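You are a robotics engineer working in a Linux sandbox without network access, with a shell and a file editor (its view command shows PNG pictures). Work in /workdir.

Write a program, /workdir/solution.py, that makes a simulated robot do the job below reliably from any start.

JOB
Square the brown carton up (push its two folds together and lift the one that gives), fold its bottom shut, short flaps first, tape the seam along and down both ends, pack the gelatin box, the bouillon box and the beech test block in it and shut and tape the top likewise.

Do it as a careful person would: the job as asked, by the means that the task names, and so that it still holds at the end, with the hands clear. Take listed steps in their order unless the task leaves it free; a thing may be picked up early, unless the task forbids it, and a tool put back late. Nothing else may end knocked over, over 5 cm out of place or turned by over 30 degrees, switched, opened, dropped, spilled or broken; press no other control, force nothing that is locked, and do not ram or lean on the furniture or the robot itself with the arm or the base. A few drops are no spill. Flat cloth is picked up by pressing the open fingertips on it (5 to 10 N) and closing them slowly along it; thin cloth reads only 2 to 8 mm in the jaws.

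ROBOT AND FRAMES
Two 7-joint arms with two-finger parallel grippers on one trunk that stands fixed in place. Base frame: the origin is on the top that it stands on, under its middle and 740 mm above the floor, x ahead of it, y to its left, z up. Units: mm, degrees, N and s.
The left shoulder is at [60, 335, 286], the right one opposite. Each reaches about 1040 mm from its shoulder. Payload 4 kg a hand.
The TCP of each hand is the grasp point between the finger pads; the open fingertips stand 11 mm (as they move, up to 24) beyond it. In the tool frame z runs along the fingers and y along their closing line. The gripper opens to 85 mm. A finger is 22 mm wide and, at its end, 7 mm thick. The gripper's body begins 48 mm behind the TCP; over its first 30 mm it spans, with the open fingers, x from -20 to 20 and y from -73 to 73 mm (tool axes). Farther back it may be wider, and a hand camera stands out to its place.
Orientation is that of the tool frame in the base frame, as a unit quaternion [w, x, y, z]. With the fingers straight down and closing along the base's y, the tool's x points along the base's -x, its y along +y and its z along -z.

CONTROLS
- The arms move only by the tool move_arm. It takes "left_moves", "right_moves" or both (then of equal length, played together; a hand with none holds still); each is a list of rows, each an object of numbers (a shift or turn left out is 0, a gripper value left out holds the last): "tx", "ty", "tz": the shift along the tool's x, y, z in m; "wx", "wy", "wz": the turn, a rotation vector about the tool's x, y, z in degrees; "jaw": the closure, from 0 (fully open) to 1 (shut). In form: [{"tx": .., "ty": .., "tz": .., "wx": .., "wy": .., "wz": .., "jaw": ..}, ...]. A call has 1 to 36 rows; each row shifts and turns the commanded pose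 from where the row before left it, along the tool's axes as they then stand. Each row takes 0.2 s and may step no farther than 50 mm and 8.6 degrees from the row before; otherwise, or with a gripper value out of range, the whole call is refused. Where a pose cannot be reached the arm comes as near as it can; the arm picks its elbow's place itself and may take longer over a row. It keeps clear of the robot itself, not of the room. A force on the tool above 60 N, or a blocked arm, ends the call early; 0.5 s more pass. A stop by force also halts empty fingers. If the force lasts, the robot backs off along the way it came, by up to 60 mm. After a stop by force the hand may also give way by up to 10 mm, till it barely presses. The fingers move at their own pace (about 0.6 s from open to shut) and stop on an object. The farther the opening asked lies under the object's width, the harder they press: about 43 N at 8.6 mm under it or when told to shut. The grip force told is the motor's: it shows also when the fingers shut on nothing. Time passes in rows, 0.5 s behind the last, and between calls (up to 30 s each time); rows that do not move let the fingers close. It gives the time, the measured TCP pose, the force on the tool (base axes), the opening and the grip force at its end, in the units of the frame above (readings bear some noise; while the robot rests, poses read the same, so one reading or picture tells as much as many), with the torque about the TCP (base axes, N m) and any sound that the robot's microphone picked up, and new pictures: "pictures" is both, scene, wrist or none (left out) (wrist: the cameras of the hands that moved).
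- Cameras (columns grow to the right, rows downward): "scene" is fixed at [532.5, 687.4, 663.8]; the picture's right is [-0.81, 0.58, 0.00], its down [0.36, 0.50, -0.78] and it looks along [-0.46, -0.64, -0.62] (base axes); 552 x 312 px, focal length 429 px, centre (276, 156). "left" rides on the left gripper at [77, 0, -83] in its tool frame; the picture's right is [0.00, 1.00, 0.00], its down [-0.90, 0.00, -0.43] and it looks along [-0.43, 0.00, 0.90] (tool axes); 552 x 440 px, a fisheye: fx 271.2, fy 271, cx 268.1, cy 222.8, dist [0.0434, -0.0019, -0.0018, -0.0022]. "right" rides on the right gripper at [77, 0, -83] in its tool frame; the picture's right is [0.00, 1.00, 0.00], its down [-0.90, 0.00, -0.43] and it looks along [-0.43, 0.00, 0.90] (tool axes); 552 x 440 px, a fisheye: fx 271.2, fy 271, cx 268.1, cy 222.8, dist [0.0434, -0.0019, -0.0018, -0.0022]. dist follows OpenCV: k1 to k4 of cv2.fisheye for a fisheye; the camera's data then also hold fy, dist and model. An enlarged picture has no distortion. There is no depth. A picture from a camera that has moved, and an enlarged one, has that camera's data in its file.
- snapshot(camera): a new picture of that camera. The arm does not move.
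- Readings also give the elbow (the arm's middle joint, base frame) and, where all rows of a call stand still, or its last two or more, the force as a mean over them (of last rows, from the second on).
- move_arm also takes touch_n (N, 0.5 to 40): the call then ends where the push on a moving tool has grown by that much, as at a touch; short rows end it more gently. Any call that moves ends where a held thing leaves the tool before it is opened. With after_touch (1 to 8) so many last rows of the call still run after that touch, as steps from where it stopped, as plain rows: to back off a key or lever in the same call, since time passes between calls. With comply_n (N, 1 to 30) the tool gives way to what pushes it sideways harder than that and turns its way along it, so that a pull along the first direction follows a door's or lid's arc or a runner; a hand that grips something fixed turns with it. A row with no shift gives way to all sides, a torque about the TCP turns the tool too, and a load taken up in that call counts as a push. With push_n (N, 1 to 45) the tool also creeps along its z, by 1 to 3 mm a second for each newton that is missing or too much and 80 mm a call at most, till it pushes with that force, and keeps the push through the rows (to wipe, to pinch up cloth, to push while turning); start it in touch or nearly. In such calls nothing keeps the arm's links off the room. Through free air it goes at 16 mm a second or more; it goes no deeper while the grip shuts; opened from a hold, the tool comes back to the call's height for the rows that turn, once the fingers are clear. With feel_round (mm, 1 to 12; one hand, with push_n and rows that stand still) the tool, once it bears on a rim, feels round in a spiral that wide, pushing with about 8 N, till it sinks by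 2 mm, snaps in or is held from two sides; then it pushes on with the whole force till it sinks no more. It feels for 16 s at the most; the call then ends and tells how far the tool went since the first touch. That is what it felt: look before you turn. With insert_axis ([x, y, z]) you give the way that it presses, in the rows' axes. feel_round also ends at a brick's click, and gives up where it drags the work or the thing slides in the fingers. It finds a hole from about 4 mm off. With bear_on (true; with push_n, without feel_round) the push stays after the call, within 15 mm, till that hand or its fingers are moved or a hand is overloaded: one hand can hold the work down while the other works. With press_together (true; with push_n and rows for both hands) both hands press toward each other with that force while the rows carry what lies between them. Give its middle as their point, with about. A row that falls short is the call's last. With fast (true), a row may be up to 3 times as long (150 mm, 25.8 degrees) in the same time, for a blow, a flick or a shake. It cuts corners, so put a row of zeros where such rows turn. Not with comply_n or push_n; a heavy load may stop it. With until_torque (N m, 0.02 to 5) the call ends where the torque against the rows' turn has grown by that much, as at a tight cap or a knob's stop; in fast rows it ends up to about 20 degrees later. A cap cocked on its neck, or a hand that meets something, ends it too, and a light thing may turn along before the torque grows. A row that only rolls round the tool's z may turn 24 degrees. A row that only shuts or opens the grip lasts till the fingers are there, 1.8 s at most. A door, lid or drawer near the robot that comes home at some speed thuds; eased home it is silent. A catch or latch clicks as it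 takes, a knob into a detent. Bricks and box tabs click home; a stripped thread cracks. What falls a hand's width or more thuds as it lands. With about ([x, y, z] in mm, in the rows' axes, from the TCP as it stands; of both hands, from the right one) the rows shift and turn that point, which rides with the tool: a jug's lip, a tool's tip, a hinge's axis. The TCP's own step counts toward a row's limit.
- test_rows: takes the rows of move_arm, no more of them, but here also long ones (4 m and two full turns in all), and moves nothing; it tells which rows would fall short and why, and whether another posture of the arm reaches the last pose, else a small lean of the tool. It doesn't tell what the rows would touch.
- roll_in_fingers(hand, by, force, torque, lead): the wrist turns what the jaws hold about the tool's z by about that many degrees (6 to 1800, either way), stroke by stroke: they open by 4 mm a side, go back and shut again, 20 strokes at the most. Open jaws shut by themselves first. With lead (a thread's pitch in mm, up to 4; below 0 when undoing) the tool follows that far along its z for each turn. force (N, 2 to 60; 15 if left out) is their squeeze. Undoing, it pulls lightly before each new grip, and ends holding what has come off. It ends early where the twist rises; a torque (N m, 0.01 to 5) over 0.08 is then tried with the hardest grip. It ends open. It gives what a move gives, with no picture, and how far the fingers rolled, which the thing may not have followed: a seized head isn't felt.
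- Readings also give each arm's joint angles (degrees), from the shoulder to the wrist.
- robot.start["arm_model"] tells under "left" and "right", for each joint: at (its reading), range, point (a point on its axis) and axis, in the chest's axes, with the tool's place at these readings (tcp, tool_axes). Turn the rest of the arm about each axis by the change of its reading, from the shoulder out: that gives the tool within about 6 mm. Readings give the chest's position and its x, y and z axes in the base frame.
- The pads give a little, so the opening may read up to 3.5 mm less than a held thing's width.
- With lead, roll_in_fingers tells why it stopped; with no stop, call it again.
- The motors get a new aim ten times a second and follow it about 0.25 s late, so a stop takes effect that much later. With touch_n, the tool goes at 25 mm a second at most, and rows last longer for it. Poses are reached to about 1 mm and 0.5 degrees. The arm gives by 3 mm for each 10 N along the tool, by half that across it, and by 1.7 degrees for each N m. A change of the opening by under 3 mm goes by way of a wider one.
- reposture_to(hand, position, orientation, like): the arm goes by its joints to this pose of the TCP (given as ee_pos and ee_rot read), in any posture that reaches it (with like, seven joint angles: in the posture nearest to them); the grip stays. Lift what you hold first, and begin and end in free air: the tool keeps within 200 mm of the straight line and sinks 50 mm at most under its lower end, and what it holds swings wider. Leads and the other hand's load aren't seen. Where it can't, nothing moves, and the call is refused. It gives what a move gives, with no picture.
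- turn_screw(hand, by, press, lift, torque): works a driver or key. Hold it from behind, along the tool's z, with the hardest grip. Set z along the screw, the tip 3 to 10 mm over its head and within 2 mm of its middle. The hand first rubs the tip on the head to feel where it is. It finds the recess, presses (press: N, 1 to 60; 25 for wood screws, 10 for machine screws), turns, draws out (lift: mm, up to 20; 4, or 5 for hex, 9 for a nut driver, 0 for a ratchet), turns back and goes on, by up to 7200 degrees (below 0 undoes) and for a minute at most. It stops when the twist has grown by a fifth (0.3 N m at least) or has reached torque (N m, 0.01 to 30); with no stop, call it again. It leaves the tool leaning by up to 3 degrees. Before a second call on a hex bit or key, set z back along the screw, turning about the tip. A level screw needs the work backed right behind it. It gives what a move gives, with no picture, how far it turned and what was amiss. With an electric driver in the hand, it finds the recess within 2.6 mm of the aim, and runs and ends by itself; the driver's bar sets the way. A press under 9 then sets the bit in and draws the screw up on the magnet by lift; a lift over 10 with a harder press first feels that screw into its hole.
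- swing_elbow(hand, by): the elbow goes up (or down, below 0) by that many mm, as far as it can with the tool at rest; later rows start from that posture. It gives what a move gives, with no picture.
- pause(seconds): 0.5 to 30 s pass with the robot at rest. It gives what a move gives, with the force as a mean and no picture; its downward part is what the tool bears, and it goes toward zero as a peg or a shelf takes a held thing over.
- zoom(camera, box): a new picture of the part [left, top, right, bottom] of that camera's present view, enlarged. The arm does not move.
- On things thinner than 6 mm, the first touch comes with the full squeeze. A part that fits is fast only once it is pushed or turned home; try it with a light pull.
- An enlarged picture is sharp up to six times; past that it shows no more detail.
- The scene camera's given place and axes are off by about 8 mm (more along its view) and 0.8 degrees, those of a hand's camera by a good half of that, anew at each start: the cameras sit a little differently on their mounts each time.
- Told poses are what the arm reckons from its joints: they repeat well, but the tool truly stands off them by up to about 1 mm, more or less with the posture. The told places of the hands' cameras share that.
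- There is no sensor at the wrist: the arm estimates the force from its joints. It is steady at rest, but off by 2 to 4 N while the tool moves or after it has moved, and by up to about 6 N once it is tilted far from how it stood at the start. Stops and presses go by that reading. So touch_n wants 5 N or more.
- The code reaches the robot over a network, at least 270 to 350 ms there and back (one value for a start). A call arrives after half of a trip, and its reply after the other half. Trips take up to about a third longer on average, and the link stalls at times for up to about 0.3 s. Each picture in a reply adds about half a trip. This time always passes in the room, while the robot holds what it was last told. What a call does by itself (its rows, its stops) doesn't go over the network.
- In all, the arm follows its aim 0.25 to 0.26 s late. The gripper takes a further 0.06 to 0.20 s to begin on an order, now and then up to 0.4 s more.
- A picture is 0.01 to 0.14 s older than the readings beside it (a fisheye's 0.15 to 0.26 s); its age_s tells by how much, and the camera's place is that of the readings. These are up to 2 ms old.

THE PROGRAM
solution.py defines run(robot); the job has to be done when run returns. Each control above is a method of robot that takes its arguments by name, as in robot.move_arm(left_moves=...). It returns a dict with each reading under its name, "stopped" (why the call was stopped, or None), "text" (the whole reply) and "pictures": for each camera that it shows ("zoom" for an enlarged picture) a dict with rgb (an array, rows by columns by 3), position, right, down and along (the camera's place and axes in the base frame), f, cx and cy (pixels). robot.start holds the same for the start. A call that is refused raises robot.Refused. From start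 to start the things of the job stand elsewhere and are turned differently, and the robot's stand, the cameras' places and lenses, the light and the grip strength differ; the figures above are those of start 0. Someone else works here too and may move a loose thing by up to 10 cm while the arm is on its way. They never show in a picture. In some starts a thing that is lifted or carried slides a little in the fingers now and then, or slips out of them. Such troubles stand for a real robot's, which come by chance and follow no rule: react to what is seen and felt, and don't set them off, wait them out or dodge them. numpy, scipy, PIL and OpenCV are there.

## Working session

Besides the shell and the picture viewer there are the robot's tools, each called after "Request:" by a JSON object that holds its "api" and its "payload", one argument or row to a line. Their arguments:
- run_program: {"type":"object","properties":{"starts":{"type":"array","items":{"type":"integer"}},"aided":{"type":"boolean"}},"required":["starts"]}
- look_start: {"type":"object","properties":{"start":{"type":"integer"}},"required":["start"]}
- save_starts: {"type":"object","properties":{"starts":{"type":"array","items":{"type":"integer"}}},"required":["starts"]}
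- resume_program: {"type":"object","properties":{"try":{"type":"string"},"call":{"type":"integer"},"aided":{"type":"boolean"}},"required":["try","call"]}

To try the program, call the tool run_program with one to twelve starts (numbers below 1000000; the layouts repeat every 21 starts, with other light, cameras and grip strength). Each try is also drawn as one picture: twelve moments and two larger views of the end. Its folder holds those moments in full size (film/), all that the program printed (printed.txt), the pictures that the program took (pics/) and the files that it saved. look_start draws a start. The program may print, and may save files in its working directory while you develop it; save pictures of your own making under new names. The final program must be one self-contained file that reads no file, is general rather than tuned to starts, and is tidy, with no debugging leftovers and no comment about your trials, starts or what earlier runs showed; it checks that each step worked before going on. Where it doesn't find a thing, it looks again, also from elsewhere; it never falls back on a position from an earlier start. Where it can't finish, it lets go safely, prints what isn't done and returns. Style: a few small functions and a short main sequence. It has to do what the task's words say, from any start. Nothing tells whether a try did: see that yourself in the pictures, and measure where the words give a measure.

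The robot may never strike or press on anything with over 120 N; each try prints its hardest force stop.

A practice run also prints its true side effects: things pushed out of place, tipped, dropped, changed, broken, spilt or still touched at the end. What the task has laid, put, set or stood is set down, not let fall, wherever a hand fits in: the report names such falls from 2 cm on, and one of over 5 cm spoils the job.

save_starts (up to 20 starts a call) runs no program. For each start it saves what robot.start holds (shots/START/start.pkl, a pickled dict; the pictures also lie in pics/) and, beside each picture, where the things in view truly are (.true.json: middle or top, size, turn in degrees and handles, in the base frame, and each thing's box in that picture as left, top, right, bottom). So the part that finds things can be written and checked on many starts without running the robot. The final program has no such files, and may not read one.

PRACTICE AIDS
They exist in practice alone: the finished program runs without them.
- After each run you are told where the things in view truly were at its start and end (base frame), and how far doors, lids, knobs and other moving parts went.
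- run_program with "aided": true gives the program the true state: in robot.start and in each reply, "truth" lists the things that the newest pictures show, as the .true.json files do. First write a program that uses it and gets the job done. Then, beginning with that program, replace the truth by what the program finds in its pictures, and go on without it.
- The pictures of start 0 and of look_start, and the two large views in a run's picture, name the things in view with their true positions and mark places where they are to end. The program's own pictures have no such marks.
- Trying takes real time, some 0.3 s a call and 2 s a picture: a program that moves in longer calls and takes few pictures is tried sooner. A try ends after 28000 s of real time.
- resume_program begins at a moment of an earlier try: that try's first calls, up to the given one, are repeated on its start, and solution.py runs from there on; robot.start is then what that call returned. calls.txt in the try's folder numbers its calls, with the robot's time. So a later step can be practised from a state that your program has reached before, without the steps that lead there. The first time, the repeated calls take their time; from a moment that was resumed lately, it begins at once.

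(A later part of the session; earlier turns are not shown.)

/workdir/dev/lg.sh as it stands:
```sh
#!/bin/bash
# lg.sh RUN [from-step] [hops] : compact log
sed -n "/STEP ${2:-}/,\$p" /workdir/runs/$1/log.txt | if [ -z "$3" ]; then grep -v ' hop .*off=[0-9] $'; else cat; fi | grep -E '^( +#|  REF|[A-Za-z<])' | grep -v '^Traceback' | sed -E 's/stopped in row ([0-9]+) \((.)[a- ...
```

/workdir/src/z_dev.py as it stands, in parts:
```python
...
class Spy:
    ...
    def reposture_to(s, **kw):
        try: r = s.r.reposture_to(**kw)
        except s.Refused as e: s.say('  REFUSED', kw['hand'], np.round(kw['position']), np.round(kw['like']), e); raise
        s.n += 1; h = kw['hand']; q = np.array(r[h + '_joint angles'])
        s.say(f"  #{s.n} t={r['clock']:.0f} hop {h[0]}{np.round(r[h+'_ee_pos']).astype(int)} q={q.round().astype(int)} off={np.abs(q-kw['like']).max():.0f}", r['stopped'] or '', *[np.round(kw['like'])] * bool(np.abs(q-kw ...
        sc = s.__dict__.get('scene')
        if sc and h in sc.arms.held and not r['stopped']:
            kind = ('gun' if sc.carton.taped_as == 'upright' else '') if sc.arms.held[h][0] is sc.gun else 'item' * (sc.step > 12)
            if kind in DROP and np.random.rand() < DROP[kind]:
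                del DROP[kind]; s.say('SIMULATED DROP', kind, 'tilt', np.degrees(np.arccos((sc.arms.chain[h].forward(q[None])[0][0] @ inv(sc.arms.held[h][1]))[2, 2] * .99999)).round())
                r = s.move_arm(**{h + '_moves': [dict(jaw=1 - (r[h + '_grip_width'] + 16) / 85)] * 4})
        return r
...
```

Request:
{"api": "run_program", "payload": {
  "starts": [31,49,44,56,48,42,43,45,46,47,50,38],
  "aided": true
}}

```text
start 31: the program ran to its end; ended at 2021 s after 658 calls; force stops 0; side effects: none; picture: runs/059_start31/film.png
truly, at the start (base frame, mm): brown carton middle [44.0, 157.0, 2.0], turned 135.0 degrees; gelatin box middle [100.0, -170.0, 15.0], turned 27.0 degrees; brown carton inside top [75.0, 189.0, 79.0], turned 135.0 degrees; bouillon box middle [196.0, -2.0, 16.0], turned 80.0 degrees; beech test block middle [302.0, 76.0, 18.0], turned 50.0 degrees; brown carton left bottom flap middle [129.0, 192.0, 8.0], turned to 0.0 degrees (shut 90.0, open 0.0); brown carton left wall middle [69.0, 132.0, 8.0], turned to 2.0 degrees (shut 90.0, open 0.0); brown carton front bottom flap middle [107.0, 220.0, 2.0], turned to 0.0 degrees (shut 90.0, open 0.0)
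truly, at the end (base frame, mm): brown carton middle [226.0, -168.0, 52.0], turned 178.0 degrees; brown carton front top flap middle [227.0, -130.0, 103.0], turned to 90.3 degrees (shut 90.0, open 0.0); blue drive gear middle [543.0, -469.0, 12.0], turned 155.0 degrees; brown carton left top flap middle [298.0, -95.0, 99.0], turned to 91.0 degrees (shut 90.0, open 0.0)
truly, parts that move: brown carton left bottom flap turns from 90 (shut) to 0 (open) degrees: 0 at the start, 0 to 165.6 on the way, 89.7 at the end; brown carton left wall turns from 90 (shut) to 0 (open) degrees: 2 at the start, 2 to 135 on the way, 87.4 at the end; brown carton front bottom flap turns from 90 (shut) to 0 (open) degrees: 0 at the start, -0.1 to 90.3 on the way, 90 at the end; brown carton left top flap turns from 90 (shut) to 0 (open) degrees: 0 at the start, -0.2 to 162.7 on the way, 91 at the end; brown carton back bottom flap turns from 90 (shut) to 0 (open) degrees: 0 at the start, 0 to 90.3 on the way, 90 at the end; brown carton front top flap turns from 90 (shut) to 0 (open) degrees: 0 at the start, -77.2 to 90.3 on the way, 90.3 at the end; brown carton back top flap turns from 90 (shut) to 0 (open) degrees: 0 at the start, -75.5 to 90.4 on the way, 90.3 at the end; brown carton back wall turns from 90 (shut) to 0 (open) degrees: 178 at the start, 45 to 178 on the way, 92.6 at the end
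Trying again: the fingers missed the beech test block.
Trying again: the beech test block left the fingers.
Trying again: a move ended early (stopped (right hand): the arm was blocked (forearm on something outside); the commanded pose is now the measured one).
Trying again: the tape gun left the fingers.
Trying again: no arm can reach the tape gun.
Trying again: no arm can reach the tape gun.
FAILED 17 tape the top OutOfReach('no arm can reach the tape gun')
reached 17 call 658 clock 2020 real 2646

start 49: the program ran to its end; ended at 1420 s after 461 calls; force stops 0; side effects: none; picture: runs/059_start49/film.png
truly, at the start (base frame, mm): brown carton middle [44.0, 157.0, 2.0], turned 135.0 degrees; gelatin box middle [79.0, -136.0, 15.0], turned -146.0 degrees; brown carton inside top [75.0, 189.0, 79.0], turned 135.0 degrees; bouillon box middle [189.0, 43.0, 16.0], turned -66.0 degrees; beech test block middle [326.0, 57.0, 18.0], turned 140.0 degrees; brown carton left bottom flap middle [129.0, 192.0, 8.0], turned to 0.0 degrees (shut 90.0, open 0.0); brown carton left wall middle [69.0, 132.0, 8.0], turned to 2.0 degrees (shut 90.0, open 0.0); brown carton front bottom flap middle [107.0, 220.0, 2.0], turned to 0.0 degrees (shut 90.0, open 0.0); brown carton left top flap middle [9.0, 72.0, 8.0], turned to 0.0 degrees (shut 90.0, open 0.0)
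truly, at the end (base frame, mm): brown carton middle [232.0, -166.0, 52.0], turned -179.0 degrees; gelatin box middle [-44.0, -230.0, 15.0], turned 137.0 degrees; brown carton inside top [231.0, -89.0, 8.0], turned -179.0 degrees; bouillon box middle [-177.0, 80.0, 16.0], turned 135.0 degrees; beech test block middle [416.0, -15.0, 18.0], turned -90.0 degrees; brown carton right top flap middle [116.0, -91.0, 137.0], turned to 0.0 degrees (shut 90.0, open 0.0); brown carton right wall middle [116.0, -91.0, 52.0], turned to 87.4 degrees (shut 90.0, open 0.0); brown carton front top flap middle [232.0, -189.0, 133.0], turned to -38.0 degrees (shut 90.0, open 0.0); brown carton right bottom flap middle [154.0, -89.0, 6.0], turned to 89.9 degrees (shut 90.0, open 0.0); carton leaflet middle [-298.0, -51.0, 133.0], turned 135.0 degrees; brown carton front bottom flap middle [232.0, -128.0, 2.0], turned to 90.3 degrees (shut 90.0, open 0.0); brown carton back bottom flap middle [224.0, -51.0, 2.0], turned to 90.0 degrees (shut 90.0, open 0.0); brown carton back wall middle [224.0, -12.0, 52.0], turned to 92.6 degrees (shut 90.0, open 0.0); brown carton back top flap middle [223.0, 11.0, 133.0], turned to -37.6 degrees (shut 90.0, open 0.0); brown carton left bottom flap middle [302.0, -90.0, 6.0], turned to 89.9 degrees (shut 90.0, open 0.0); brown carton left top flap middle [340.0, -88.0, 137.0], turned to 0.0 degrees (shut 90.0, open 0.0)
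truly, parts that move: brown carton left bottom flap turns from 90 (shut) to 0 (open) degrees: 0 at the start, 0 to 166 on the way, 89.9 at the end; brown carton left wall turns from 90 (shut) to 0 (open) degrees: 2 at the start, 2 to 135 on the way, 87.4 at the end; brown carton front bottom flap turns from 90 (shut) to 0 (open) degrees: 0 at the start, -0.1 to 90.3 on the way, 90.3 at the end; brown carton left top flap turns from 90 (shut) to 0 (open) degrees: 0 at the start, 0 to 0 on the way, 0 at the end; brown carton back bottom flap turns from 90 (shut) to 0 (open) degrees: 0 at the start, 0 to 90.3 on the way, 90 at the end; brown carton back top flap turns from 90 (shut) to 0 (open) degrees: 0 at the start, -75.7 to 2.6 on the way, -37.6 at the end; brown carton back wall turns from 90 (shut) to 0 (open) degrees: 178 at the start, 45 to 178 on the way, 92.6 at the end; brown carton front top flap turns from 90 (shut) to 0 (open) degrees: 0 at the start, -76.5 to 1.5 on the way, -38 at the end
Trying again: the fingers missed the gelatin box.
Trying again: a move ended early (out of reach).
Trying again: a move ended early (out of reach).
FAILED 13 pack the gelatin box Failed('a move ended early (out of reach)')
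reached 13 call 461 clock 1420 real 2007

start 44: the program ran to its end; ended at 988 s after 318 calls; force stops 0; side effects: none; picture: runs/059_start44/film.png
truly, at the start (base frame, mm): brown carton middle [164.0, -35.0, 2.0], turned -85.0 degrees; gelatin box middle [317.0, 240.0, 15.0], turned 72.0 degrees; brown carton inside top [120.0, -39.0, 79.0], turned -85.0 degrees; bouillon box middle [62.0, 139.0, 16.0], turned 95.0 degrees; beech test block middle [119.0, 230.0, 18.0], turned 38.0 degrees; carton leaflet middle [514.0, -6.0, 133.0], turned -89.0 degrees; brown carton front top flap middle [253.0, -27.0, 2.0], turned to 0.0 degrees (shut 90.0, open 0.0); brown carton left top flap middle [246.0, 8.0, 8.0], turned to 0.0 degrees (shut 90.0, open 0.0); brown carton back top flap middle [266.0, -176.0, 11.0], turned to 0.0 degrees (shut 90.0, open 0.0); brown carton left wall middle [161.0, 0.0, 8.0], turned to 2.0 degrees (shut 90.0, open 0.0); brown carton back wall middle [177.0, -184.0, 11.0], turned to 178.0 degrees (shut 90.0, open 0.0)
truly, at the end (base frame, mm): brown carton middle [148.0, 72.0, 127.0], turned -86.0 degrees; gelatin box middle [433.0, 272.0, 15.0], turned -45.0 degrees; brown carton inside top [224.0, 77.0, 171.0], turned -86.0 degrees; bouillon box middle [-49.0, 114.0, 16.0], turned -45.0 degrees; beech test block middle [-31.0, -143.0, 18.0], turned 90.0 degrees; brown carton left bottom flap middle [218.0, 148.0, 173.0], turned to 90.0 degrees (shut 90.0, open 0.0); red tape gun middle [339.0, -336.0, 29.0], turned 88.0 degrees; brown carton left wall middle [216.0, 186.0, 127.0], turned to 87.7 degrees (shut 90.0, open 0.0); brown carton back bottom flap middle [263.0, 74.0, 177.0], turned to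 90.2 degrees (shut 90.0, open 0.0); brown carton back wall middle [301.0, 77.0, 127.0], turned to 92.3 degrees (shut 90.0, open 0.0); brown carton left top flap middle [216.0, 186.0, 42.0], turned to 0.0 degrees (shut 90.0, open 0.0); brown carton front bottom flap middle [186.0, 75.0, 177.0], turned to 90.3 degrees (shut 90.0, open 0.0)
truly, parts that move: brown carton front top flap turns from 90 (shut) to 0 (open) degrees: 0 at the start, 0 to 1.4 on the way, 1 at the end; brown carton left top flap turns from 90 (shut) to 0 (open) degrees: 0 at the start, 0 to 0 on the way, 0 at the end; brown carton back top flap turns from 90 (shut) to 0 (open) degrees: 0 at the start, -0.3 to 1.8 on the way, 0.9 at the end; brown carton left wall turns from 90 (shut) to 0 (open) degrees: 2 at the start, 2 to 135 on the way, 87.7 at the end; brown carton back wall turns from 90 (shut) to 0 (open) degrees: 178 at the start, 45 to 178 on the way, 92.3 at the end; brown carton back bottom flap turns from 90 (shut) to 0 (open) degrees: 0 at the start, 0 to 90.3 on the way, 90.2 at the end; brown carton front bottom flap turns from 90 (shut) to 0 (open) degrees: 0 at the start, -0.1 to 90.3 on the way, 90.3 at the end; brown carton left bottom flap turns from 90 (shut) to 0 (open) degrees: 0 at the start, 0 to 163.5 on the way, 90 at the end
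Trying again: the roller does not bear on the carton.
Trying again: the tape gun left the fingers.
Trying again: no arm can reach the tape gun.
FAILED 10 tape the bottom OutOfReach('no arm can reach the tape gun')
reached 10 call 318 clock 987 real 1594

start 56: the program ran to its end; ended at 2116 s after 727 calls; force stops 0; side effects: loan block is still touched; picture: runs/059_start56/film.png
truly, at the start (base frame, mm): brown carton middle [194.0, -36.0, 2.0], turned -97.0 degrees; gelatin box middle [201.0, 306.0, 15.0], turned 56.0 degrees; brown carton inside top [150.0, -30.0, 79.0], turned -97.0 degrees; bouillon box middle [180.0, 178.0, 16.0], turned 1.0 degrees; beech test block middle [13.0, 238.0, 18.0], turned -160.0 degrees; carton leaflet middle [484.0, 4.0, 133.0], turned -98.0 degrees; brown carton left top flap middle [283.0, -11.0, 8.0], turned to 0.0 degrees (shut 90.0, open 0.0); brown carton front top flap middle [283.0, -47.0, 2.0], turned to 0.0 degrees (shut 90.0, open 0.0); brown carton left wall middle [199.0, -1.0, 8.0], turned to 2.0 degrees (shut 90.0, open 0.0); brown carton back top flap middle [264.0, -195.0, 11.0], turned to 0.0 degrees (shut 90.0, open 0.0); brown carton left bottom flap middle [115.0, 10.0, 8.0], turned to 0.0 degrees (shut 90.0, open 0.0); brown carton front bottom flap middle [106.0, -24.0, 2.0], turned to 0.0 degrees (shut 90.0, open 0.0); brown carton back wall middle [176.0, -184.0, 11.0], turned to 178.0 degrees (shut 90.0, open 0.0); brown carton back bottom flap middle [87.0, -173.0, 11.0], turned to 0.0 degrees (shut 90.0, open 0.0)
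truly, at the end (base frame, mm): brown carton middle [311.0, 80.0, 52.0], turned -92.0 degrees; gelatin box middle [214.0, 110.0, 22.0], turned -2.0 degrees; bouillon box middle [208.0, 47.0, 23.0], turned 178.0 degrees; beech test block middle [240.0, 254.0, 128.0], turned -180.0 degrees; brown carton left top flap middle [238.0, 191.0, 137.0], turned to 1.4 degrees (shut 90.0, open 0.0); brown carton left wall middle [238.0, 192.0, 52.0], turned to 87.5 degrees (shut 90.0, open 0.0); brown carton left bottom flap middle [238.0, 154.0, 6.0], turned to 89.9 degrees (shut 90.0, open 0.0); brown carton front top flap middle [333.0, 79.0, 134.0], turned to -36.7 degrees (shut 90.0, open 0.0); brown carton back top flap middle [134.0, 81.0, 133.0], turned to -37.5 degrees (shut 90.0, open 0.0); brown carton back wall middle [157.0, 80.0, 52.0], turned to 92.5 degrees (shut 90.0, open 0.0); brown carton front bottom flap middle [272.0, 82.0, 2.0], turned to 90.2 degrees (shut 90.0, open 0.0); brown carton right top flap middle [229.0, -31.0, 137.0], turned to -0.0 degrees (shut 90.0, open 0.0); brown carton right wall middle [229.0, -31.0, 52.0], turned to 87.5 degrees (shut 90.0, open 0.0); carton leaflet middle [484.0, 4.0, 133.0], turned -98.0 degrees; red tape gun middle [185.0, -486.0, 29.0], turned 4.0 degrees
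truly, parts that move: brown carton left top flap turns from 90 (shut) to 0 (open) degrees: 0 at the start, 0 to 3.7 on the way, 1.4 at the end; brown carton front top flap turns from 90 (shut) to 0 (open) degrees: 0 at the start, -74.5 to 2 on the way, -36.7 at the end; brown carton left wall turns from 90 (shut) to 0 (open) degrees: 2 at the start, 2 to 135 on the way, 87.5 at the end; brown carton back top flap turns from 90 (shut) to 0 (open) degrees: 0 at the start, -76.5 to 2.8 on the way, -37.5 at the end; brown carton left bottom flap turns from 90 (shut) to 0 (open) degrees: 0 at the start, 0 to 161.6 on the way, 89.9 at the end; brown carton front bottom flap turns from 90 (shut) to 0 (open) degrees: 0 at the start, -0.1 to 90.3 on the way, 90.2 at the end; brown carton back wall turns from 90 (shut) to 0 (open) degrees: 178 at the start, 45 to 178 on the way, 92.5 at the end; brown carton back bottom flap turns from 90 (shut) to 0 (open) degrees: 0 at the start, 0 to 90.3 on the way, 90 at the end
Trying again: the roller does not bear on the carton.
Trying again: the bouillon box left the fingers.
Trying again: no arm can reach a free place for the bouillon box.
Trying again: no arm can reach a free place for the bouillon box.
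Trying again: the beech test block came down on something.
Trying again: the beech test block came down on something.
Trying again: the beech test block came down on something.
FAILED 15 pack the beech test block Failed('the beech test block came down on something')
reached 15 call 727 clock 2116 real 3522

start 48: the program ran to its end; ended at 2017 s after 672 calls; force stops 0; side effects: loan tape gun is still touched; loan gelatin was dropped, not set down; gelatin box was let fall 20 cm into its place; picture: runs/059_start48/film.png
truly, at the start (base frame, mm): brown carton middle [142.0, 80.0, 2.0], turned 90.0 degrees; gelatin box middle [50.0, -135.0, 15.0], turned -3.0 degrees; brown carton inside top [187.0, 80.0, 79.0], turned 90.0 degrees; bouillon box middle [192.0, -244.0, 16.0], turned -69.0 degrees; beech test block middle [163.0, -70.0, 18.0], turned -13.0 degrees; brown carton back bottom flap middle [231.0, 230.0, 11.0], turned to 0.0 degrees (shut 90.0, open 0.0); brown carton front bottom flap middle [231.0, 80.0, 2.0], turned to 0.0 degrees (shut 90.0, open 0.0); brown carton left bottom flap middle [227.0, 45.0, 8.0], turned to 0.0 degrees (shut 90.0, open 0.0); brown carton back wall middle [142.0, 230.0, 11.0], turned to 178.0 degrees (shut 90.0, open 0.0); brown carton left wall middle [142.0, 45.0, 8.0], turned to 2.0 degrees (shut 90.0, open 0.0)
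truly, at the end (base frame, mm): brown carton middle [232.0, -167.0, 52.0], turned 179.0 degrees; red tape gun middle [222.0, 154.0, 46.0], turned 114.0 degrees; brown carton back wall middle [229.0, -13.0, 52.0], turned to 92.2 degrees (shut 90.0, open 0.0); brown carton back top flap middle [228.0, -51.0, 103.0], turned to 90.1 degrees (shut 90.0, open 0.0); brown carton left top flap middle [304.0, -92.0, 99.0], turned to 90.0 degrees (shut 90.0, open 0.0); brown carton left wall middle [342.0, -92.0, 52.0], turned to 87.8 degrees (shut 90.0, open 0.0); brown carton right wall middle [118.0, -88.0, 52.0], turned to 87.8 degrees (shut 90.0, open 0.0); brown carton front top flap middle [232.0, -129.0, 103.0], turned to 90.3 degrees (shut 90.0, open 0.0)
truly, parts that move: brown carton back bottom flap turns from 90 (shut) to 0 (open) degrees: 0 at the start, 0 to 90.3 on the way, 90 at the end; brown carton front bottom flap turns from 90 (shut) to 0 (open) degrees: 0 at the start, -0.1 to 90.3 on the way, 90 at the end; brown carton left bottom flap turns from 90 (shut) to 0 (open) degrees: 0 at the start, 0 to 165.4 on the way, 89.7 at the end; brown carton back wall turns from 90 (shut) to 0 (open) degrees: 178 at the start, 45 to 178 on the way, 92.2 at the end; brown carton left wall turns from 90 (shut) to 0 (open) degrees: 2 at the start, 2 to 135 on the way, 87.8 at the end; brown carton back top flap turns from 90 (shut) to 0 (open) degrees: 0 at the start, -75.5 to 90.3 on the way, 90.1 at the end; brown carton front top flap turns from 90 (shut) to 0 (open) degrees: 0 at the start, -76.5 to 90.3 on the way, 90.3 at the end; brown carton left top flap turns from 90 (shut) to 0 (open) degrees: 0 at the start, 0 to 161.9 on the way, 90 at the end
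Trying again: the roller does not bear on the carton.
Trying again: the gelatin box left the fingers.
Trying again: the tape gun left the fingers.
Trying again: the fingers missed the tape gun.
Trying again: the fingers missed the tape gun.
FAILED 17 tape the top Failed('the fingers missed the tape gun')
reached 17 call 669 clock 2017 real 2637

start 42: the program ran to its end; ended at 1981 s after 673 calls; force stops 0; side effects: loan tape gun on the floor; picture: runs/059_start42/film.png
truly, at the start (base frame, mm): brown carton middle [142.0, 80.0, 2.0], turned 90.0 degrees; gelatin box middle [57.0, -193.0, 15.0], turned -5.0 degrees; brown carton inside top [187.0, 80.0, 79.0], turned 90.0 degrees; bouillon box middle [163.0, -244.0, 16.0], turned 6.0 degrees; beech test block middle [262.0, -197.0, 18.0], turned 138.0 degrees; brown carton left bottom flap middle [227.0, 45.0, 8.0], turned to 0.0 degrees (shut 90.0, open 0.0); brown carton front bottom flap middle [231.0, 80.0, 2.0], turned to 0.0 degrees (shut 90.0, open 0.0); brown carton back bottom flap middle [231.0, 230.0, 11.0], turned to 0.0 degrees (shut 90.0, open 0.0); brown carton left wall middle [142.0, 45.0, 8.0], turned to 2.0 degrees (shut 90.0, open 0.0); brown carton back wall middle [142.0, 230.0, 11.0], turned to 178.0 degrees (shut 90.0, open 0.0); brown carton left top flap middle [57.0, 45.0, 8.0], turned to 0.0 degrees (shut 90.0, open 0.0); brown carton front top flap middle [53.0, 80.0, 2.0], turned to 0.0 degrees (shut 90.0, open 0.0)
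truly, at the end (base frame, mm): brown carton middle [229.0, -165.0, 52.0], turned -180.0 degrees; brown carton left top flap middle [300.0, -89.0, 99.0], turned to 90.0 degrees (shut 90.0, open 0.0); brown carton front top flap middle [229.0, -127.0, 103.0], turned to 90.3 degrees (shut 90.0, open 0.0); brown carton back top flap middle [224.0, -50.0, 103.0], turned to 90.2 degrees (shut 90.0, open 0.0); brown carton left wall middle [338.0, -88.0, 52.0], turned to 87.9 degrees (shut 90.0, open 0.0); brown carton right top flap middle [153.0, -87.0, 99.0], turned to 90.0 degrees (shut 90.0, open 0.0); brown carton back wall middle [224.0, -12.0, 52.0], turned to 92.1 degrees (shut 90.0, open 0.0)
truly, parts that move: brown carton left bottom flap turns from 90 (shut) to 0 (open) degrees: 0 at the start, 0 to 164.9 on the way, 89.7 at the end; brown carton front bottom flap turns from 90 (shut) to 0 (open) degrees: 0 at the start, -0.1 to 90.3 on the way, 90 at the end; brown carton back bottom flap turns from 90 (shut) to 0 (open) degrees: 0 at the start, 0 to 90.3 on the way, 90 at the end; brown carton left wall turns from 90 (shut) to 0 (open) degrees: 2 at the start, 2 to 135 on the way, 87.9 at the end; brown carton back wall turns from 90 (shut) to 0 (open) degrees: 178 at the start, 45 to 178 on the way, 92.1 at the end; brown carton left top flap turns from 90 (shut) to 0 (open) degrees: 0 at the start, 0 to 162.5 on the way, 90 at the end; brown carton front top flap turns from 90 (shut) to 0 (open) degrees: 0 at the start, -77 to 90.3 on the way, 90.3 at the end; brown carton back top flap turns from 90 (shut) to 0 (open) degrees: 0 at the start, -75.2 to 90.3 on the way, 90.2 at the end
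Trying again: the gelatin box left the fingers.
Trying again: the tape gun left the fingers.
Trying again: the tape gun is nowhere to be seen.
Trying again: the tape gun is nowhere to be seen.
FAILED 17 tape the top Failed('the tape gun is nowhere to be seen')
reached 17 call 673 clock 1980 real 2657

start 43: the program ran to its end; ended at 1418 s after 459 calls; force stops 0; side effects: loan block was dropped, not set down; beech test block was let fall 18 cm into its place; picture: runs/059_start43/film.png
truly, at the start (base frame, mm): brown carton middle [142.0, 80.0, 2.0], turned 90.0 degrees; gelatin box middle [6.0, -207.0, 15.0], turned 13.0 degrees; brown carton inside top [187.0, 80.0, 79.0], turned 90.0 degrees; bouillon box middle [242.0, -248.0, 16.0], turned -101.0 degrees; beech test block middle [165.0, -89.0, 18.0], turned -133.0 degrees; brown carton left bottom flap middle [227.0, 45.0, 8.0], turned to 0.0 degrees (shut 90.0, open 0.0); brown carton front bottom flap middle [231.0, 80.0, 2.0], turned to 0.0 degrees (shut 90.0, open 0.0); brown carton back bottom flap middle [231.0, 230.0, 11.0], turned to 0.0 degrees (shut 90.0, open 0.0); brown carton right bottom flap middle [227.0, 265.0, 4.0], turned to -0.0 degrees (shut 90.0, open 0.0); brown carton left wall middle [142.0, 45.0, 8.0], turned to 2.0 degrees (shut 90.0, open 0.0); brown carton back wall middle [142.0, 230.0, 11.0], turned to 178.0 degrees (shut 90.0, open 0.0)
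truly, at the end (base frame, mm): brown carton middle [233.0, -164.0, 52.0], turned 179.0 degrees; gelatin box middle [197.0, -111.0, 22.0], turned -93.0 degrees; brown carton inside top [234.0, -88.0, 8.0], turned 179.0 degrees; bouillon box middle [264.0, -112.0, 23.0], turned -91.0 degrees; beech test block middle [189.0, -44.0, 56.0], turned -93.0 degrees; brown carton front top flap middle [232.0, -188.0, 133.0], turned to -38.4 degrees (shut 90.0, open 0.0); brown carton left top flap middle [343.0, -90.0, 137.0], turned to 0.1 degrees (shut 90.0, open 0.0)
truly, parts that move: brown carton left bottom flap turns from 90 (shut) to 0 (open) degrees: 0 at the start, 0 to 167 on the way, 89.9 at the end; brown carton front bottom flap turns from 90 (shut) to 0 (open) degrees: 0 at the start, -0.1 to 90.3 on the way, 90.2 at the end; brown carton back bottom flap turns from 90 (shut) to 0 (open) degrees: 0 at the start, 0 to 90.3 on the way, 90 at the end; brown carton right bottom flap turns from 90 (shut) to 0 (open) degrees: -0 at the start, -0 to 161.4 on the way, 89.9 at the end; brown carton left wall turns from 90 (shut) to 0 (open) degrees: 2 at the start, 2 to 135 on the way, 87.5 at the end; brown carton back wall turns from 90 (shut) to 0 (open) degrees: 178 at the start, 45 to 178 on the way, 92.5 at the end; brown carton back top flap turns from 90 (shut) to 0 (open) degrees: 0 at the start, -76.1 to 2.8 on the way, -37.8 at the end; brown carton front top flap turns from 90 (shut) to 0 (open) degrees: 0 at the start, -77.5 to 2.2 on the way, -38.4 at the end
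Trying again: the beech test block left the fingers.
Trying again: no arm can reach the beech test block.
Trying again: no arm can reach the beech test block.
FAILED 15 pack the beech test block OutOfReach('no arm can reach the beech test block')
reached 15 call 459 clock 1418 real 1990

start 45: the program ran to its end; ended at 2215 s after 727 calls; force stops 0; side effects: none; picture: runs/059_start45/film.png
truly, at the start (base frame, mm): brown carton middle [44.0, 157.0, 2.0], turned 135.0 degrees; gelatin box middle [281.0, -80.0, 15.0], turned -57.0 degrees; brown carton inside top [75.0, 189.0, 79.0], turned 135.0 degrees; bouillon box middle [110.0, -178.0, 16.0], turned 50.0 degrees; beech test block middle [321.0, 47.0, 18.0], turned -176.0 degrees; brown carton left bottom flap middle [129.0, 192.0, 8.0], turned to 0.0 degrees (shut 90.0, open 0.0); brown carton left wall middle [69.0, 132.0, 8.0], turned to 2.0 degrees (shut 90.0, open 0.0); brown carton front bottom flap middle [107.0, 220.0, 2.0], turned to 0.0 degrees (shut 90.0, open 0.0); brown carton left top flap middle [9.0, 72.0, 8.0], turned to 0.0 degrees (shut 90.0, open 0.0)
truly, at the end (base frame, mm): brown carton middle [234.0, -166.0, 52.0], turned -180.0 degrees; red tape gun middle [422.0, -159.0, 49.0], turned 65.0 degrees; brown carton left wall middle [342.0, -88.0, 52.0], turned to 87.4 degrees (shut 90.0, open 0.0); brown carton left top flap middle [304.0, -90.0, 99.0], turned to 90.0 degrees (shut 90.0, open 0.0); brown carton front top flap middle [234.0, -128.0, 103.0], turned to 90.3 degrees (shut 90.0, open 0.0); brown carton back top flap middle [227.0, -51.0, 103.0], turned to 90.1 degrees (shut 90.0, open 0.0); brown carton back wall middle [227.0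, -12.0, 52.0], turned to 92.6 degrees (shut 90.0, open 0.0); brown carton right top flap middle [157.0, -88.0, 99.0], turned to 90.0 degrees (shut 90.0, open 0.0); brown carton right wall middle [118.0, -90.0, 52.0], turned to 87.4 degrees (shut 90.0, open 0.0); gear motor middle [620.0, -412.0, 17.0], turned 147.0 degrees; blue drive gear middle [543.0, -469.0, 12.0], turned 155.0 degrees
truly, parts that move: brown carton left bottom flap turns from 90 (shut) to 0 (open) degrees: 0 at the start, 0 to 166 on the way, 89.7 at the end; brown carton left wall turns from 90 (shut) to 0 (open) degrees: 2 at the start, 2 to 134.9 on the way, 87.4 at the end; brown carton front bottom flap turns from 90 (shut) to 0 (open) degrees: 0 at the start, -0.1 to 90.3 on the way, 90 at the end; brown carton left top flap turns from 90 (shut) to 0 (open) degrees: 0 at the start, 0 to 163.8 on the way, 90 at the end; brown carton back bottom flap turns from 90 (shut) to 0 (open) degrees: 0 at the start, 0 to 90.3 on the way, 90 at the end; brown carton front top flap turns from 90 (shut) to 0 (open) degrees: 0 at the start, -76.8 to 90.3 on the way, 90.3 at the end; brown carton back top flap turns from 90 (shut) to 0 (open) degrees: 0 at the start, -75.2 to 90.3 on the way, 90.1 at the end; brown carton back wall turns from 90 (shut) to 0 (open) degrees: 178 at the start, 45.1 to 178 on the way, 92.6 at the end
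Trying again: a hand met something on its way.
Trying again: the roller does not bear on the carton.
Trying again: the roller does not bear on the carton.
Trying again: the tape gun left the fingers.
FAILED 17 tape the top Failed('the tape gun is not where it was')
reached 17 call 727 clock 2214 real 3146

start 46: the program ran to its end; ended at 1949 s after 637 calls; force stops 0; side effects: none; picture: runs/059_start46/film.png
truly, at the start (base frame, mm): brown carton middle [44.0, 157.0, 2.0], turned 135.0 degrees; gelatin box middle [106.0, -141.0, 15.0], turned -169.0 degrees; brown carton inside top [75.0, 189.0, 79.0], turned 135.0 degrees; bouillon box middle [255.0, -91.0, 16.0], turned 54.0 degrees; beech test block middle [347.0, 49.0, 18.0], turned -17.0 degrees; brown carton left bottom flap middle [129.0, 192.0, 8.0], turned to 0.0 degrees (shut 90.0, open 0.0); brown carton left wall middle [69.0, 132.0, 8.0], turned to 2.0 degrees (shut 90.0, open 0.0)
truly, at the end (base frame, mm): brown carton middle [232.0, -159.0, 52.0], turned -179.0 degrees; blue drive gear middle [543.0, -469.0, 12.0], turned 155.0 degrees; brown carton front top flap middle [231.0, -121.0, 103.0], turned to 90.3 degrees (shut 90.0, open 0.0); brown carton left top flap middle [301.0, -83.0, 99.0], turned to 90.0 degrees (shut 90.0, open 0.0)
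truly, parts that move: brown carton left bottom flap turns from 90 (shut) to 0 (open) degrees: 0 at the start, 0 to 164.1 on the way, 89.7 at the end; brown carton left wall turns from 90 (shut) to 0 (open) degrees: 2 at the start, 2 to 134.9 on the way, 87.9 at the end; brown carton front bottom flap turns from 90 (shut) to 0 (open) degrees: 0 at the start, -0.2 to 90.3 on the way, 90 at the end; brown carton left top flap turns from 90 (shut) to 0 (open) degrees: 0 at the start, 0 to 162.3 on the way, 90 at the end; brown carton back bottom flap turns from 90 (shut) to 0 (open) degrees: 0 at the start, 0 to 90.3 on the way, 90 at the end; brown carton front top flap turns from 90 (shut) to 0 (open) degrees: 0 at the start, -77 to 90.3 on the way, 90.3 at the end; brown carton back top flap turns from 90 (shut) to 0 (open) degrees: 0 at the start, -75.9 to 90.3 on the way, 90.2 at the end; brown carton back wall turns from 90 (shut) to 0 (open) degrees: 178 at the start, 45.1 to 178 on the way, 92.1 at the end
Trying again: the fingers missed the bouillon box.
Trying again: the tape gun left the fingers.
Trying again: the tape gun left the fingers.
Trying again: no arm can reach the tape gun.
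Trying again: no arm can reach the tape gun.
FAILED 17 tape the top OutOfReach('no arm can reach the tape gun')
reached 17 call 634 clock 1949 real 2542

start 47: the program ran to its end; ended at 1949 s after 652 calls; force stops 0; side effects: none; picture: runs/059_start47/film.png
truly, at the start (base frame, mm): brown carton middle [44.0, 157.0, 2.0], turned 135.0 degrees; gelatin box middle [94.0, -118.0, 15.0], turned -138.0 degrees; brown carton inside top [75.0, 189.0, 79.0], turned 135.0 degrees; bouillon box middle [330.0, -13.0, 16.0], turned 152.0 degrees; beech test block middle [222.0, 10.0, 18.0], turned -60.0 degrees; brown carton left bottom flap middle [129.0, 192.0, 8.0], turned to 0.0 degrees (shut 90.0, open 0.0); brown carton left wall middle [69.0, 132.0, 8.0], turned to 2.0 degrees (shut 90.0, open 0.0); brown carton front bottom flap middle [107.0, 220.0, 2.0], turned to 0.0 degrees (shut 90.0, open 0.0); brown carton left top flap middle [9.0, 72.0, 8.0], turned to 0.0 degrees (shut 90.0, open 0.0)
truly, at the end (base frame, mm): brown carton middle [226.0, -166.0, 52.0], turned 179.0 degrees; brown carton back top flap middle [223.0, -51.0, 103.0], turned to 90.2 degrees (shut 90.0, open 0.0); red tape gun middle [132.0, 79.0, 29.0], turned -3.0 degrees; brown carton back wall middle [224.0, -13.0, 52.0], turned to 92.2 degrees (shut 90.0, open 0.0); brown carton right top flap middle [151.0, -86.0, 99.0], turned to 90.0 degrees (shut 90.0, open 0.0); brown carton right wall middle [113.0, -87.0, 52.0], turned to 87.8 degrees (shut 90.0, open 0.0); brown carton front top flap middle [227.0, -128.0, 103.0], turned to 90.3 degrees (shut 90.0, open 0.0); brown carton left top flap middle [299.0, -93.0, 99.0], turned to 90.0 degrees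 (shut 90.0, open 0.0); brown carton left wall middle [337.0, -92.0, 52.0], turned to 87.8 degrees (shut 90.0, open 0.0); blue drive gear middle [543.0, -469.0, 12.0], turned 155.0 degrees
truly, parts that move: brown carton left bottom flap turns from 90 (shut) to 0 (open) degrees: 0 at the start, 0 to 166.2 on the way, 89.7 at the end; brown carton left wall turns from 90 (shut) to 0 (open) degrees: 2 at the start, 2 to 135 on the way, 87.8 at the end; brown carton front bottom flap turns from 90 (shut) to 0 (open) degrees: 0 at the start, -0.1 to 90.3 on the way, 90 at the end; brown carton left top flap turns from 90 (shut) to 0 (open) degrees: 0 at the start, 0 to 163.3 on the way, 90 at the end; brown carton back bottom flap turns from 90 (shut) to 0 (open) degrees: 0 at the start, 0 to 90.3 on the way, 90 at the end; brown carton back top flap turns from 90 (shut) to 0 (open) degrees: 0 at the start, -74.8 to 90.3 on the way, 90.2 at the end; brown carton back wall turns from 90 (shut) to 0 (open) degrees: 178 at the start, 45 to 178 on the way, 92.2 at the end; brown carton front top flap turns from 90 (shut) to 0 (open) degrees: 0 at the start, -76.8 to 90.3 on the way, 90.3 at the end
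Trying again: the beech test block left the fingers.
Trying again: the bouillon box left the fingers.
Trying again: the tape gun left the fingers.
Trying again: the tape gun is not where it was.
Trying again: the tape gun is not where it was.
FAILED 17 tape the top Failed('the tape gun is not where it was')
reached 17 call 652 clock 1948 real 2567

start 50: the program ran to its end; ended at 1863 s after 605 calls; force stops 0; side effects: loan tape gun on the floor; picture: runs/059_start50/film.png
truly, at the start (base frame, mm): brown carton middle [44.0, 157.0, 2.0], turned 135.0 degrees; gelatin box middle [130.0, -167.0, 15.0], turned 44.0 degrees; brown carton inside top [75.0, 189.0, 79.0], turned 135.0 degrees; bouillon box middle [168.0, 11.0, 16.0], turned -40.0 degrees; beech test block middle [233.0, -69.0, 18.0], turned 69.0 degrees; brown carton left bottom flap middle [129.0, 192.0, 8.0], turned to 0.0 degrees (shut 90.0, open 0.0); brown carton left wall middle [69.0, 132.0, 8.0], turned to 2.0 degrees (shut 90.0, open 0.0); brown carton front bottom flap middle [107.0, 220.0, 2.0], turned to 0.0 degrees (shut 90.0, open 0.0)
truly, at the end (base frame, mm): brown carton middle [220.0, -165.0, 52.0], turned -177.0 degrees; brown carton left top flap middle [287.0, -86.0, 99.0], turned to 90.0 degrees (shut 90.0, open 0.0); brown carton front top flap middle [218.0, -127.0, 103.0], turned to 90.3 degrees (shut 90.0, open 0.0); brown carton back top flap middle [209.0, -50.0, 103.0], turned to 90.2 degrees (shut 90.0, open 0.0); brown carton left wall middle [325.0, -83.0, 52.0], turned to 87.8 degrees (shut 90.0, open 0.0); brown carton back wall middle [207.0, -11.0, 52.0], turned to 92.2 degrees (shut 90.0, open 0.0)
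truly, parts that move: brown carton left bottom flap turns from 90 (shut) to 0 (open) degrees: 0 at the start, 0 to 165 on the way, 89.7 at the end; brown carton left wall turns from 90 (shut) to 0 (open) degrees: 2 at the start, 2 to 135 on the way, 87.8 at the end; brown carton front bottom flap turns from 90 (shut) to 0 (open) degrees: 0 at the start, -0.1 to 90.3 on the way, 90 at the end; brown carton left top flap turns from 90 (shut) to 0 (open) degrees: 0 at the start, 0 to 162.9 on the way, 90 at the end; brown carton back bottom flap turns from 90 (shut) to 0 (open) degrees: 0 at the start, 0 to 90.3 on the way, 90 at the end; brown carton front top flap turns from 90 (shut) to 0 (open) degrees: 0 at the start, -76.9 to 90.3 on the way, 90.3 at the end; brown carton back top flap turns from 90 (shut) to 0 (open) degrees: 0 at the start, -74.9 to 90.3 on the way, 90.2 at the end; brown carton back wall turns from 90 (shut) to 0 (open) degrees: 178 at the start, 45 to 178 on the way, 92.2 at the end
Trying again: the tape gun left the fingers.
Trying again: the tape gun is nowhere to be seen.
Trying again: the tape gun is nowhere to be seen.
FAILED 17 tape the top Failed('the tape gun is nowhere to be seen')
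reached 17 call 602 clock 1862 real 2464

start 38: the program ran to its end; ended at 2117 s after 683 calls; force stops 0; side effects: loan tape gun on the floor; picture: runs/059_start38/film.png
truly, at the start (base frame, mm): brown carton middle [44.0, 157.0, 2.0], turned 135.0 degrees; gelatin box middle [98.0, -120.0, 15.0], turned -146.0 degrees; brown carton inside top [75.0, 189.0, 79.0], turned 135.0 degrees; bouillon box middle [217.0, 15.0, 16.0], turned 35.0 degrees; beech test block middle [313.0, 72.0, 18.0], turned -78.0 degrees; brown carton left bottom flap middle [129.0, 192.0, 8.0], turned to 0.0 degrees (shut 90.0, open 0.0); brown carton left wall middle [69.0, 132.0, 8.0], turned to 2.0 degrees (shut 90.0, open 0.0); brown carton front bottom flap middle [107.0, 220.0, 2.0], turned to 0.0 degrees (shut 90.0, open 0.0)
truly, at the end (base frame, mm): brown carton middle [222.0, -178.0, 52.0], turned 179.0 degrees; brown carton left top flap middle [294.0, -103.0, 99.0], turned to 90.0 degrees (shut 90.0, open 0.0); brown carton front top flap middle [222.0, -140.0, 103.0], turned to 90.3 degrees (shut 90.0, open 0.0); brown carton back top flap middle [218.0, -62.0, 103.0], turned to 90.2 degrees (shut 90.0, open 0.0); brown carton left wall middle [332.0, -103.0, 52.0], turned to 87.8 degrees (shut 90.0, open 0.0); brown carton back wall middle [219.0, -24.0, 52.0], turned to 92.2 degrees (shut 90.0, open 0.0)
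truly, parts that move: brown carton left bottom flap turns from 90 (shut) to 0 (open) degrees: 0 at the start, 0 to 166.5 on the way, 89.7 at the end; brown carton left wall turns from 90 (shut) to 0 (open) degrees: 2 at the start, 2 to 135 on the way, 87.8 at the end; brown carton front bottom flap turns from 90 (shut) to 0 (open) degrees: 0 at the start, -0.1 to 90.3 on the way, 90 at the end; brown carton left top flap turns from 90 (shut) to 0 (open) degrees: 0 at the start, 0 to 163.3 on the way, 90 at the end; brown carton back bottom flap turns from 90 (shut) to 0 (open) degrees: 0 at the start, 0 to 90.3 on the way, 90 at the end; brown carton back top flap turns from 90 (shut) to 0 (open) degrees: 0 at the start, -76.1 to 90.3 on the way, 90.2 at the end; brown carton back wall turns from 90 (shut) to 0 (open) degrees: 178 at the start, 45 to 178 on the way, 92.2 at the end; brown carton front top flap turns from 90 (shut) to 0 (open) degrees: 0 at the start, -76.7 to 90.3 on the way, 90.3 at the end
Trying again: a hand met something on its way.
Trying again: the bouillon box left the fingers.
Trying again: the tape gun left the fingers.
Trying again: the tape gun is nowhere to be seen.
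Trying again: the tape gun is nowhere to be seen.
FAILED 17 tape the top Failed('the tape gun is nowhere to be seen')
reached 17 call 670 clock 2116 real 2708
```

```bash
cd /workdir; for r in runs/059*; do echo "== ${r: -2}"; grep -E 'MISHAP|SIMULATED|TAPED|STEP (10|17)' $r/log.txt | sed -E 's/STEP ([0-9]+).*call ([0-9]+).*/S\1@\2/; s/TAPED -?1 [0-9]+ (.).*/\1/; s/MISHAP (the )?//; s/ (reach|travel|<genexpr>|glide|hop|reposture|check_hold|move|first)//g; s/SIMULATED DROP/SIM/' | cut -c1-90 | uniq | tr '\n' ';'; echo; done
```

```text
== 31
fingers missed the beech test block. set_aside shift_item pick_up;S10@227;T;SIM item tilt 7.0;beech test block left the fingers. pack approach;a ended early (stopped (right hand): the arm was blocked (forearm on something outside); t;S17@531;SIM gun tilt 15.0;tape gun left the fingers. tape_seam put_gun_back put_down;no arm can the tape gun. tape_seam put_gun_back;
== 38
a hand met something on its way. set_aside shift_item pick_up feel;S10@230;T;SIM item tilt 2.0;bouillon box left the fingers. pack approach;S17@492;SIM gun tilt 73.0;tape gun left the fingers. tape_seam put_gun_back put_down;tape gun is nowhere to be seen. recover find_all find;
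== 42
S10@214;T;SIM item tilt 4.0;gelatin box left the fingers. pack approach;S17@497;SIM gun tilt 33.0;tape gun left the fingers. tape_seam put_gun_back put_down;tape gun is nowhere to be seen. recover find_all find;
== 43
S10@179;T;SIM item tilt 2.0;beech test block left the fingers. pack approach;no arm can the beech test block. pack shift_item draw_out;
== 44
S10@199;roller does not bear on the carton. tape_seam draw_tape finish press;tape gun left the fingers. recover let_go put_down;no arm can the tape gun. tape_seam draw_tape fetch_gun put_gun_back;
== 45
a hand met something on its way. set_aside shift_item pick_up feel;S10@218;T;S17@439;roller does not bear on the carton. tape_seam draw_tape finish press;SIM gun tilt 75.0;tape gun left the fingers. tape_seam put_gun_back put_down;
== 46
fingers missed the bouillon box. set_aside shift_item pick_up;S10@250;tape gun left the fingers. tape_seam put_gun_back put_down;T;S17@502;SIM gun tilt 11.0;tape gun left the fingers. tape_seam put_gun_back put_down;no arm can the tape gun. tape_seam put_gun_back;
== 47
beech test block left the fingers. set_aside shift_item put_down;S10@260;T;bouillon box left the fingers. pack pick_up shift;S17@516;SIM gun tilt 18.0;tape gun left the fingers. tape_seam put_gun_back put_down;tape gun is not where it was. tape_seam put_gun_back pick_up_gun pick_up approach;
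== 48
S10@213;roller does not bear on the carton. tape_seam draw_tape finish press;T;SIM item tilt 0.0;gelatin box left the fingers. pack approach;S17@521;SIM gun tilt 26.0;tape gun left the fingers. tape_seam put_gun_back put_down;fingers missed the tape gun. tape_seam put_gun_back pick_up_gun pick_up;
== 49
S10@218;T;fingers missed the gelatin box. pack pick_up;a ended early (out of). pack shift_item draw_out shift;a ended early (out of). pack shift_item draw_out feel;
== 50
S10@209;T;S17@422;SIM gun tilt 75.0;tape gun left the fingers. tape_seam put_gun_back put_down;tape gun is nowhere to be seen. recover find_all find;
== 56
S10@173;roller does not bear on the carton. tape_seam draw_tape finish press;T;SIM item tilt 2.0;bouillon box left the fingers. pack approach;no arm can a free place for the bouillon box. recover set_aside shift_item;no arm can a free place for the bouillon box. pack shift_item;beech test block came down on something. pack shift_item put_down;
```

```bash
cd /workdir; for r in 44 48 45; do echo == $r; dev/lg.sh 059_start$r 10 | grep -B19 -m1 'MISHAP the roller' | sed -E 's/ t=[0-9]+//' | cut -c1-110; done
```

```text
== 44
 #235 r[231.3 135. 443.5] F[0 2 4] w=23.5/32
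 #236 r[232.6 89. 443.2] F[0 2 6] w=23.5/31 heard: rip, rip
 #237 r[233.2 39.6 443.3] F[0 2 6] w=23.5/31 heard: rip
 #238 l[228. 11.2 205.7] F[-1 2 -1] w=36.1/0 stopped in row 3 (left hand): the held thing left the tool
 #239 l[227.4 9.9 239.6] F[-2 0 -2] w=36.1/0
 #240 l[170.9 60.9 216.8] F[-1 0 1] w=17.1/0
 #241 l[170.7 60.8 203.9] F[-1 2 12] w=17.1/0
GRIP roller moved [1. 2.4 -1.2] tip 0.5 true centre [88.1 18.4 27.8]
 #243 r[233.1 -17. 439.9] F[0 0 3] w=23.5/31 heard: rip
 #244 r[235.1 -126.1 411.1] F[1 3 4] w=23.5/31 heard: rip, rip
 #245 r[235.1 -222.3 359.3] F[0 2 5] w=23.5/31 heard: rip, rip
 #246 r[235.9 -222.5 358.5] F[0 0 8] w=23.5/31
 #247 r[235.9 -237.6 345.7] F[1 1 -3] w=23.2/31
 #248 r[236.9 -226.6 351.8] F[0 -6 -3] w=23.5/32 heard: rip
 #249 r[236.5 -217.8 352.3] F[0 -8 -2] w=24.1/32
 #250 r[236.5 -212.1 352.6] F[0 -8 -3] w=24.9/31 heard: rip
 #251 r[235.9 -208.5 353.] F[1 -9 -2] w=26.0/31
 #252 r[235.9 -204.7 352.3] F[0 -8 -2] w=26.9/31
 #253 r[235.5 -184.9 502.7] F[0 1 -4] w=23.2/32 heard: snap
MISHAP the roller does not bear on the carton. tape_seam draw_tape finish press
== 48
 #239 l[146.3 -88. 372.6] F[-9 1 -4] w=22.8/21
 #240 l[155.5 -87.6 392.9] F[0 0 -4] w=22.1/20 heard: rip
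 #241 l[165.7 -87.5 390.7] F[-1 0 -2] w=22.1/20
 #242 l[165.7 -87.8 390.4] F[-1 0 3] w=22.1/21 heard: rip
 #243 l[210.3 -86.5 390.1] F[-1 -1 4] w=22.1/21 heard: rip
 #244 l[260.9 -85.3 390.2] F[-2 0 3] w=22.1/21 heard: rip, rip
 #245 r[300.6 -95.3 207.7] F[-1 1 2] w=36.3/0 stopped in row 3 (right hand): the held thing left the tool
 #246 r[302.6 -95.9 238.5] F[0 2 0] w=36.3/0
 #247 r[255. -151.9 216.] F[0 1 2] w=17.2/0
 #248 r[255. -150.9 203.9] F[-2 0 14] w=17.2/0
GRIP roller moved [-0.1 2. 1.2] tip -0.5 true centre [86. 17.5 28.8]
 #250 l[312.5 -83.2 387.8] F[-2 0 5] w=22.1/21 heard: rip, rip
 #251 l[409. -80.2 368.6] F[-1 1 3] w=22.1/20 heard: rip, rip
 #252 l[495.5 -78.6 328.9] F[2 0 1] w=22.1/20 heard: rip
 #253 l[495.4 -79. 319.3] F[2 1 -2] w=22.1/21 heard: rip
 #254 l[495.2 -78.6 308.] F[2 0 -2] w=22.1/21
 #255 l[495.3 -78.8 297.3] F[2 0 -2] w=22.1/21
 #256 l[495.2 -79. 287.] F[2 0 -2] w=22.1/21
 #257 l[495. -78.2 438.4] F[-1 0 -5] w=22.1/21 heard: snap
MISHAP the roller does not bear on the carton. tape_seam draw_tape finish press
== 45
 #472 l[154. -94.2 314.6] F[-4 0 -5] w=21.8/34
 #473 l[154.9 -94.7 310.9] F[-5 1 -7] w=21.8/34
 #474 l[154.6 -94.3 307.5] F[-4 -1 -8] w=21.8/34
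 #475 l[155.5 -94.5 307.2] F[-5 0 -1] w=21.8/34
 #476 l[199.7 -94.7 306.9] F[-6 1 3] w=21.8/34 heard: rip, rip
 #477 l[250.2 -92.7 307.1] F[-7 -1 0] w=21.8/34 heard: rip, rip
 #478 r[293. -90.8 131.6] F[-2 -1 -1] w=35.9/0 stopped in row 3 (right hand): the held thing left the tool
 #479 r[294. -91.4 166.] F[0 0 -3] w=35.9/0
 #480 r[247.1 -151.9 143.4] F[-2 -2 -1] w=17.0/0
 #481 r[246.4 -152.3 129.8] F[-3 -2 8] w=17.0/1
GRIP roller moved [-0.5 1.2 -0.5] tip 0.3 true centre [75.1 18.8 27.7]
 #483 l[301.7 -91.2 305.2] F[-7 1 1] w=21.8/34 heard: rip
 #484 l[397.6 -88. 287.3] F[-4 0 2] w=21.8/34 heard: rip, rip
 #485 l[483.8 -86.4 249.8] F[-7 0 -6] w=21.8/34 heard: rip
 #486 l[483.8 -86.9 244.1] F[-4 0 -8] w=21.8/33
 #487 l[483.2 -87.1 238.6] F[-3 1 -6] w=21.8/34
 #488 l[484. -87.2 233.5] F[-3 -1 -8] w=21.8/34
 #489 l[483.7 -87.5 227.6] F[-3 -1 -7] w=21.8/33
 #490 l[484.7 -86.5 378.2] F[-6 -1 -8] w=21.8/34 heard: snap
MISHAP the roller does not bear on the carton. tape_seam draw_tape finish press
```

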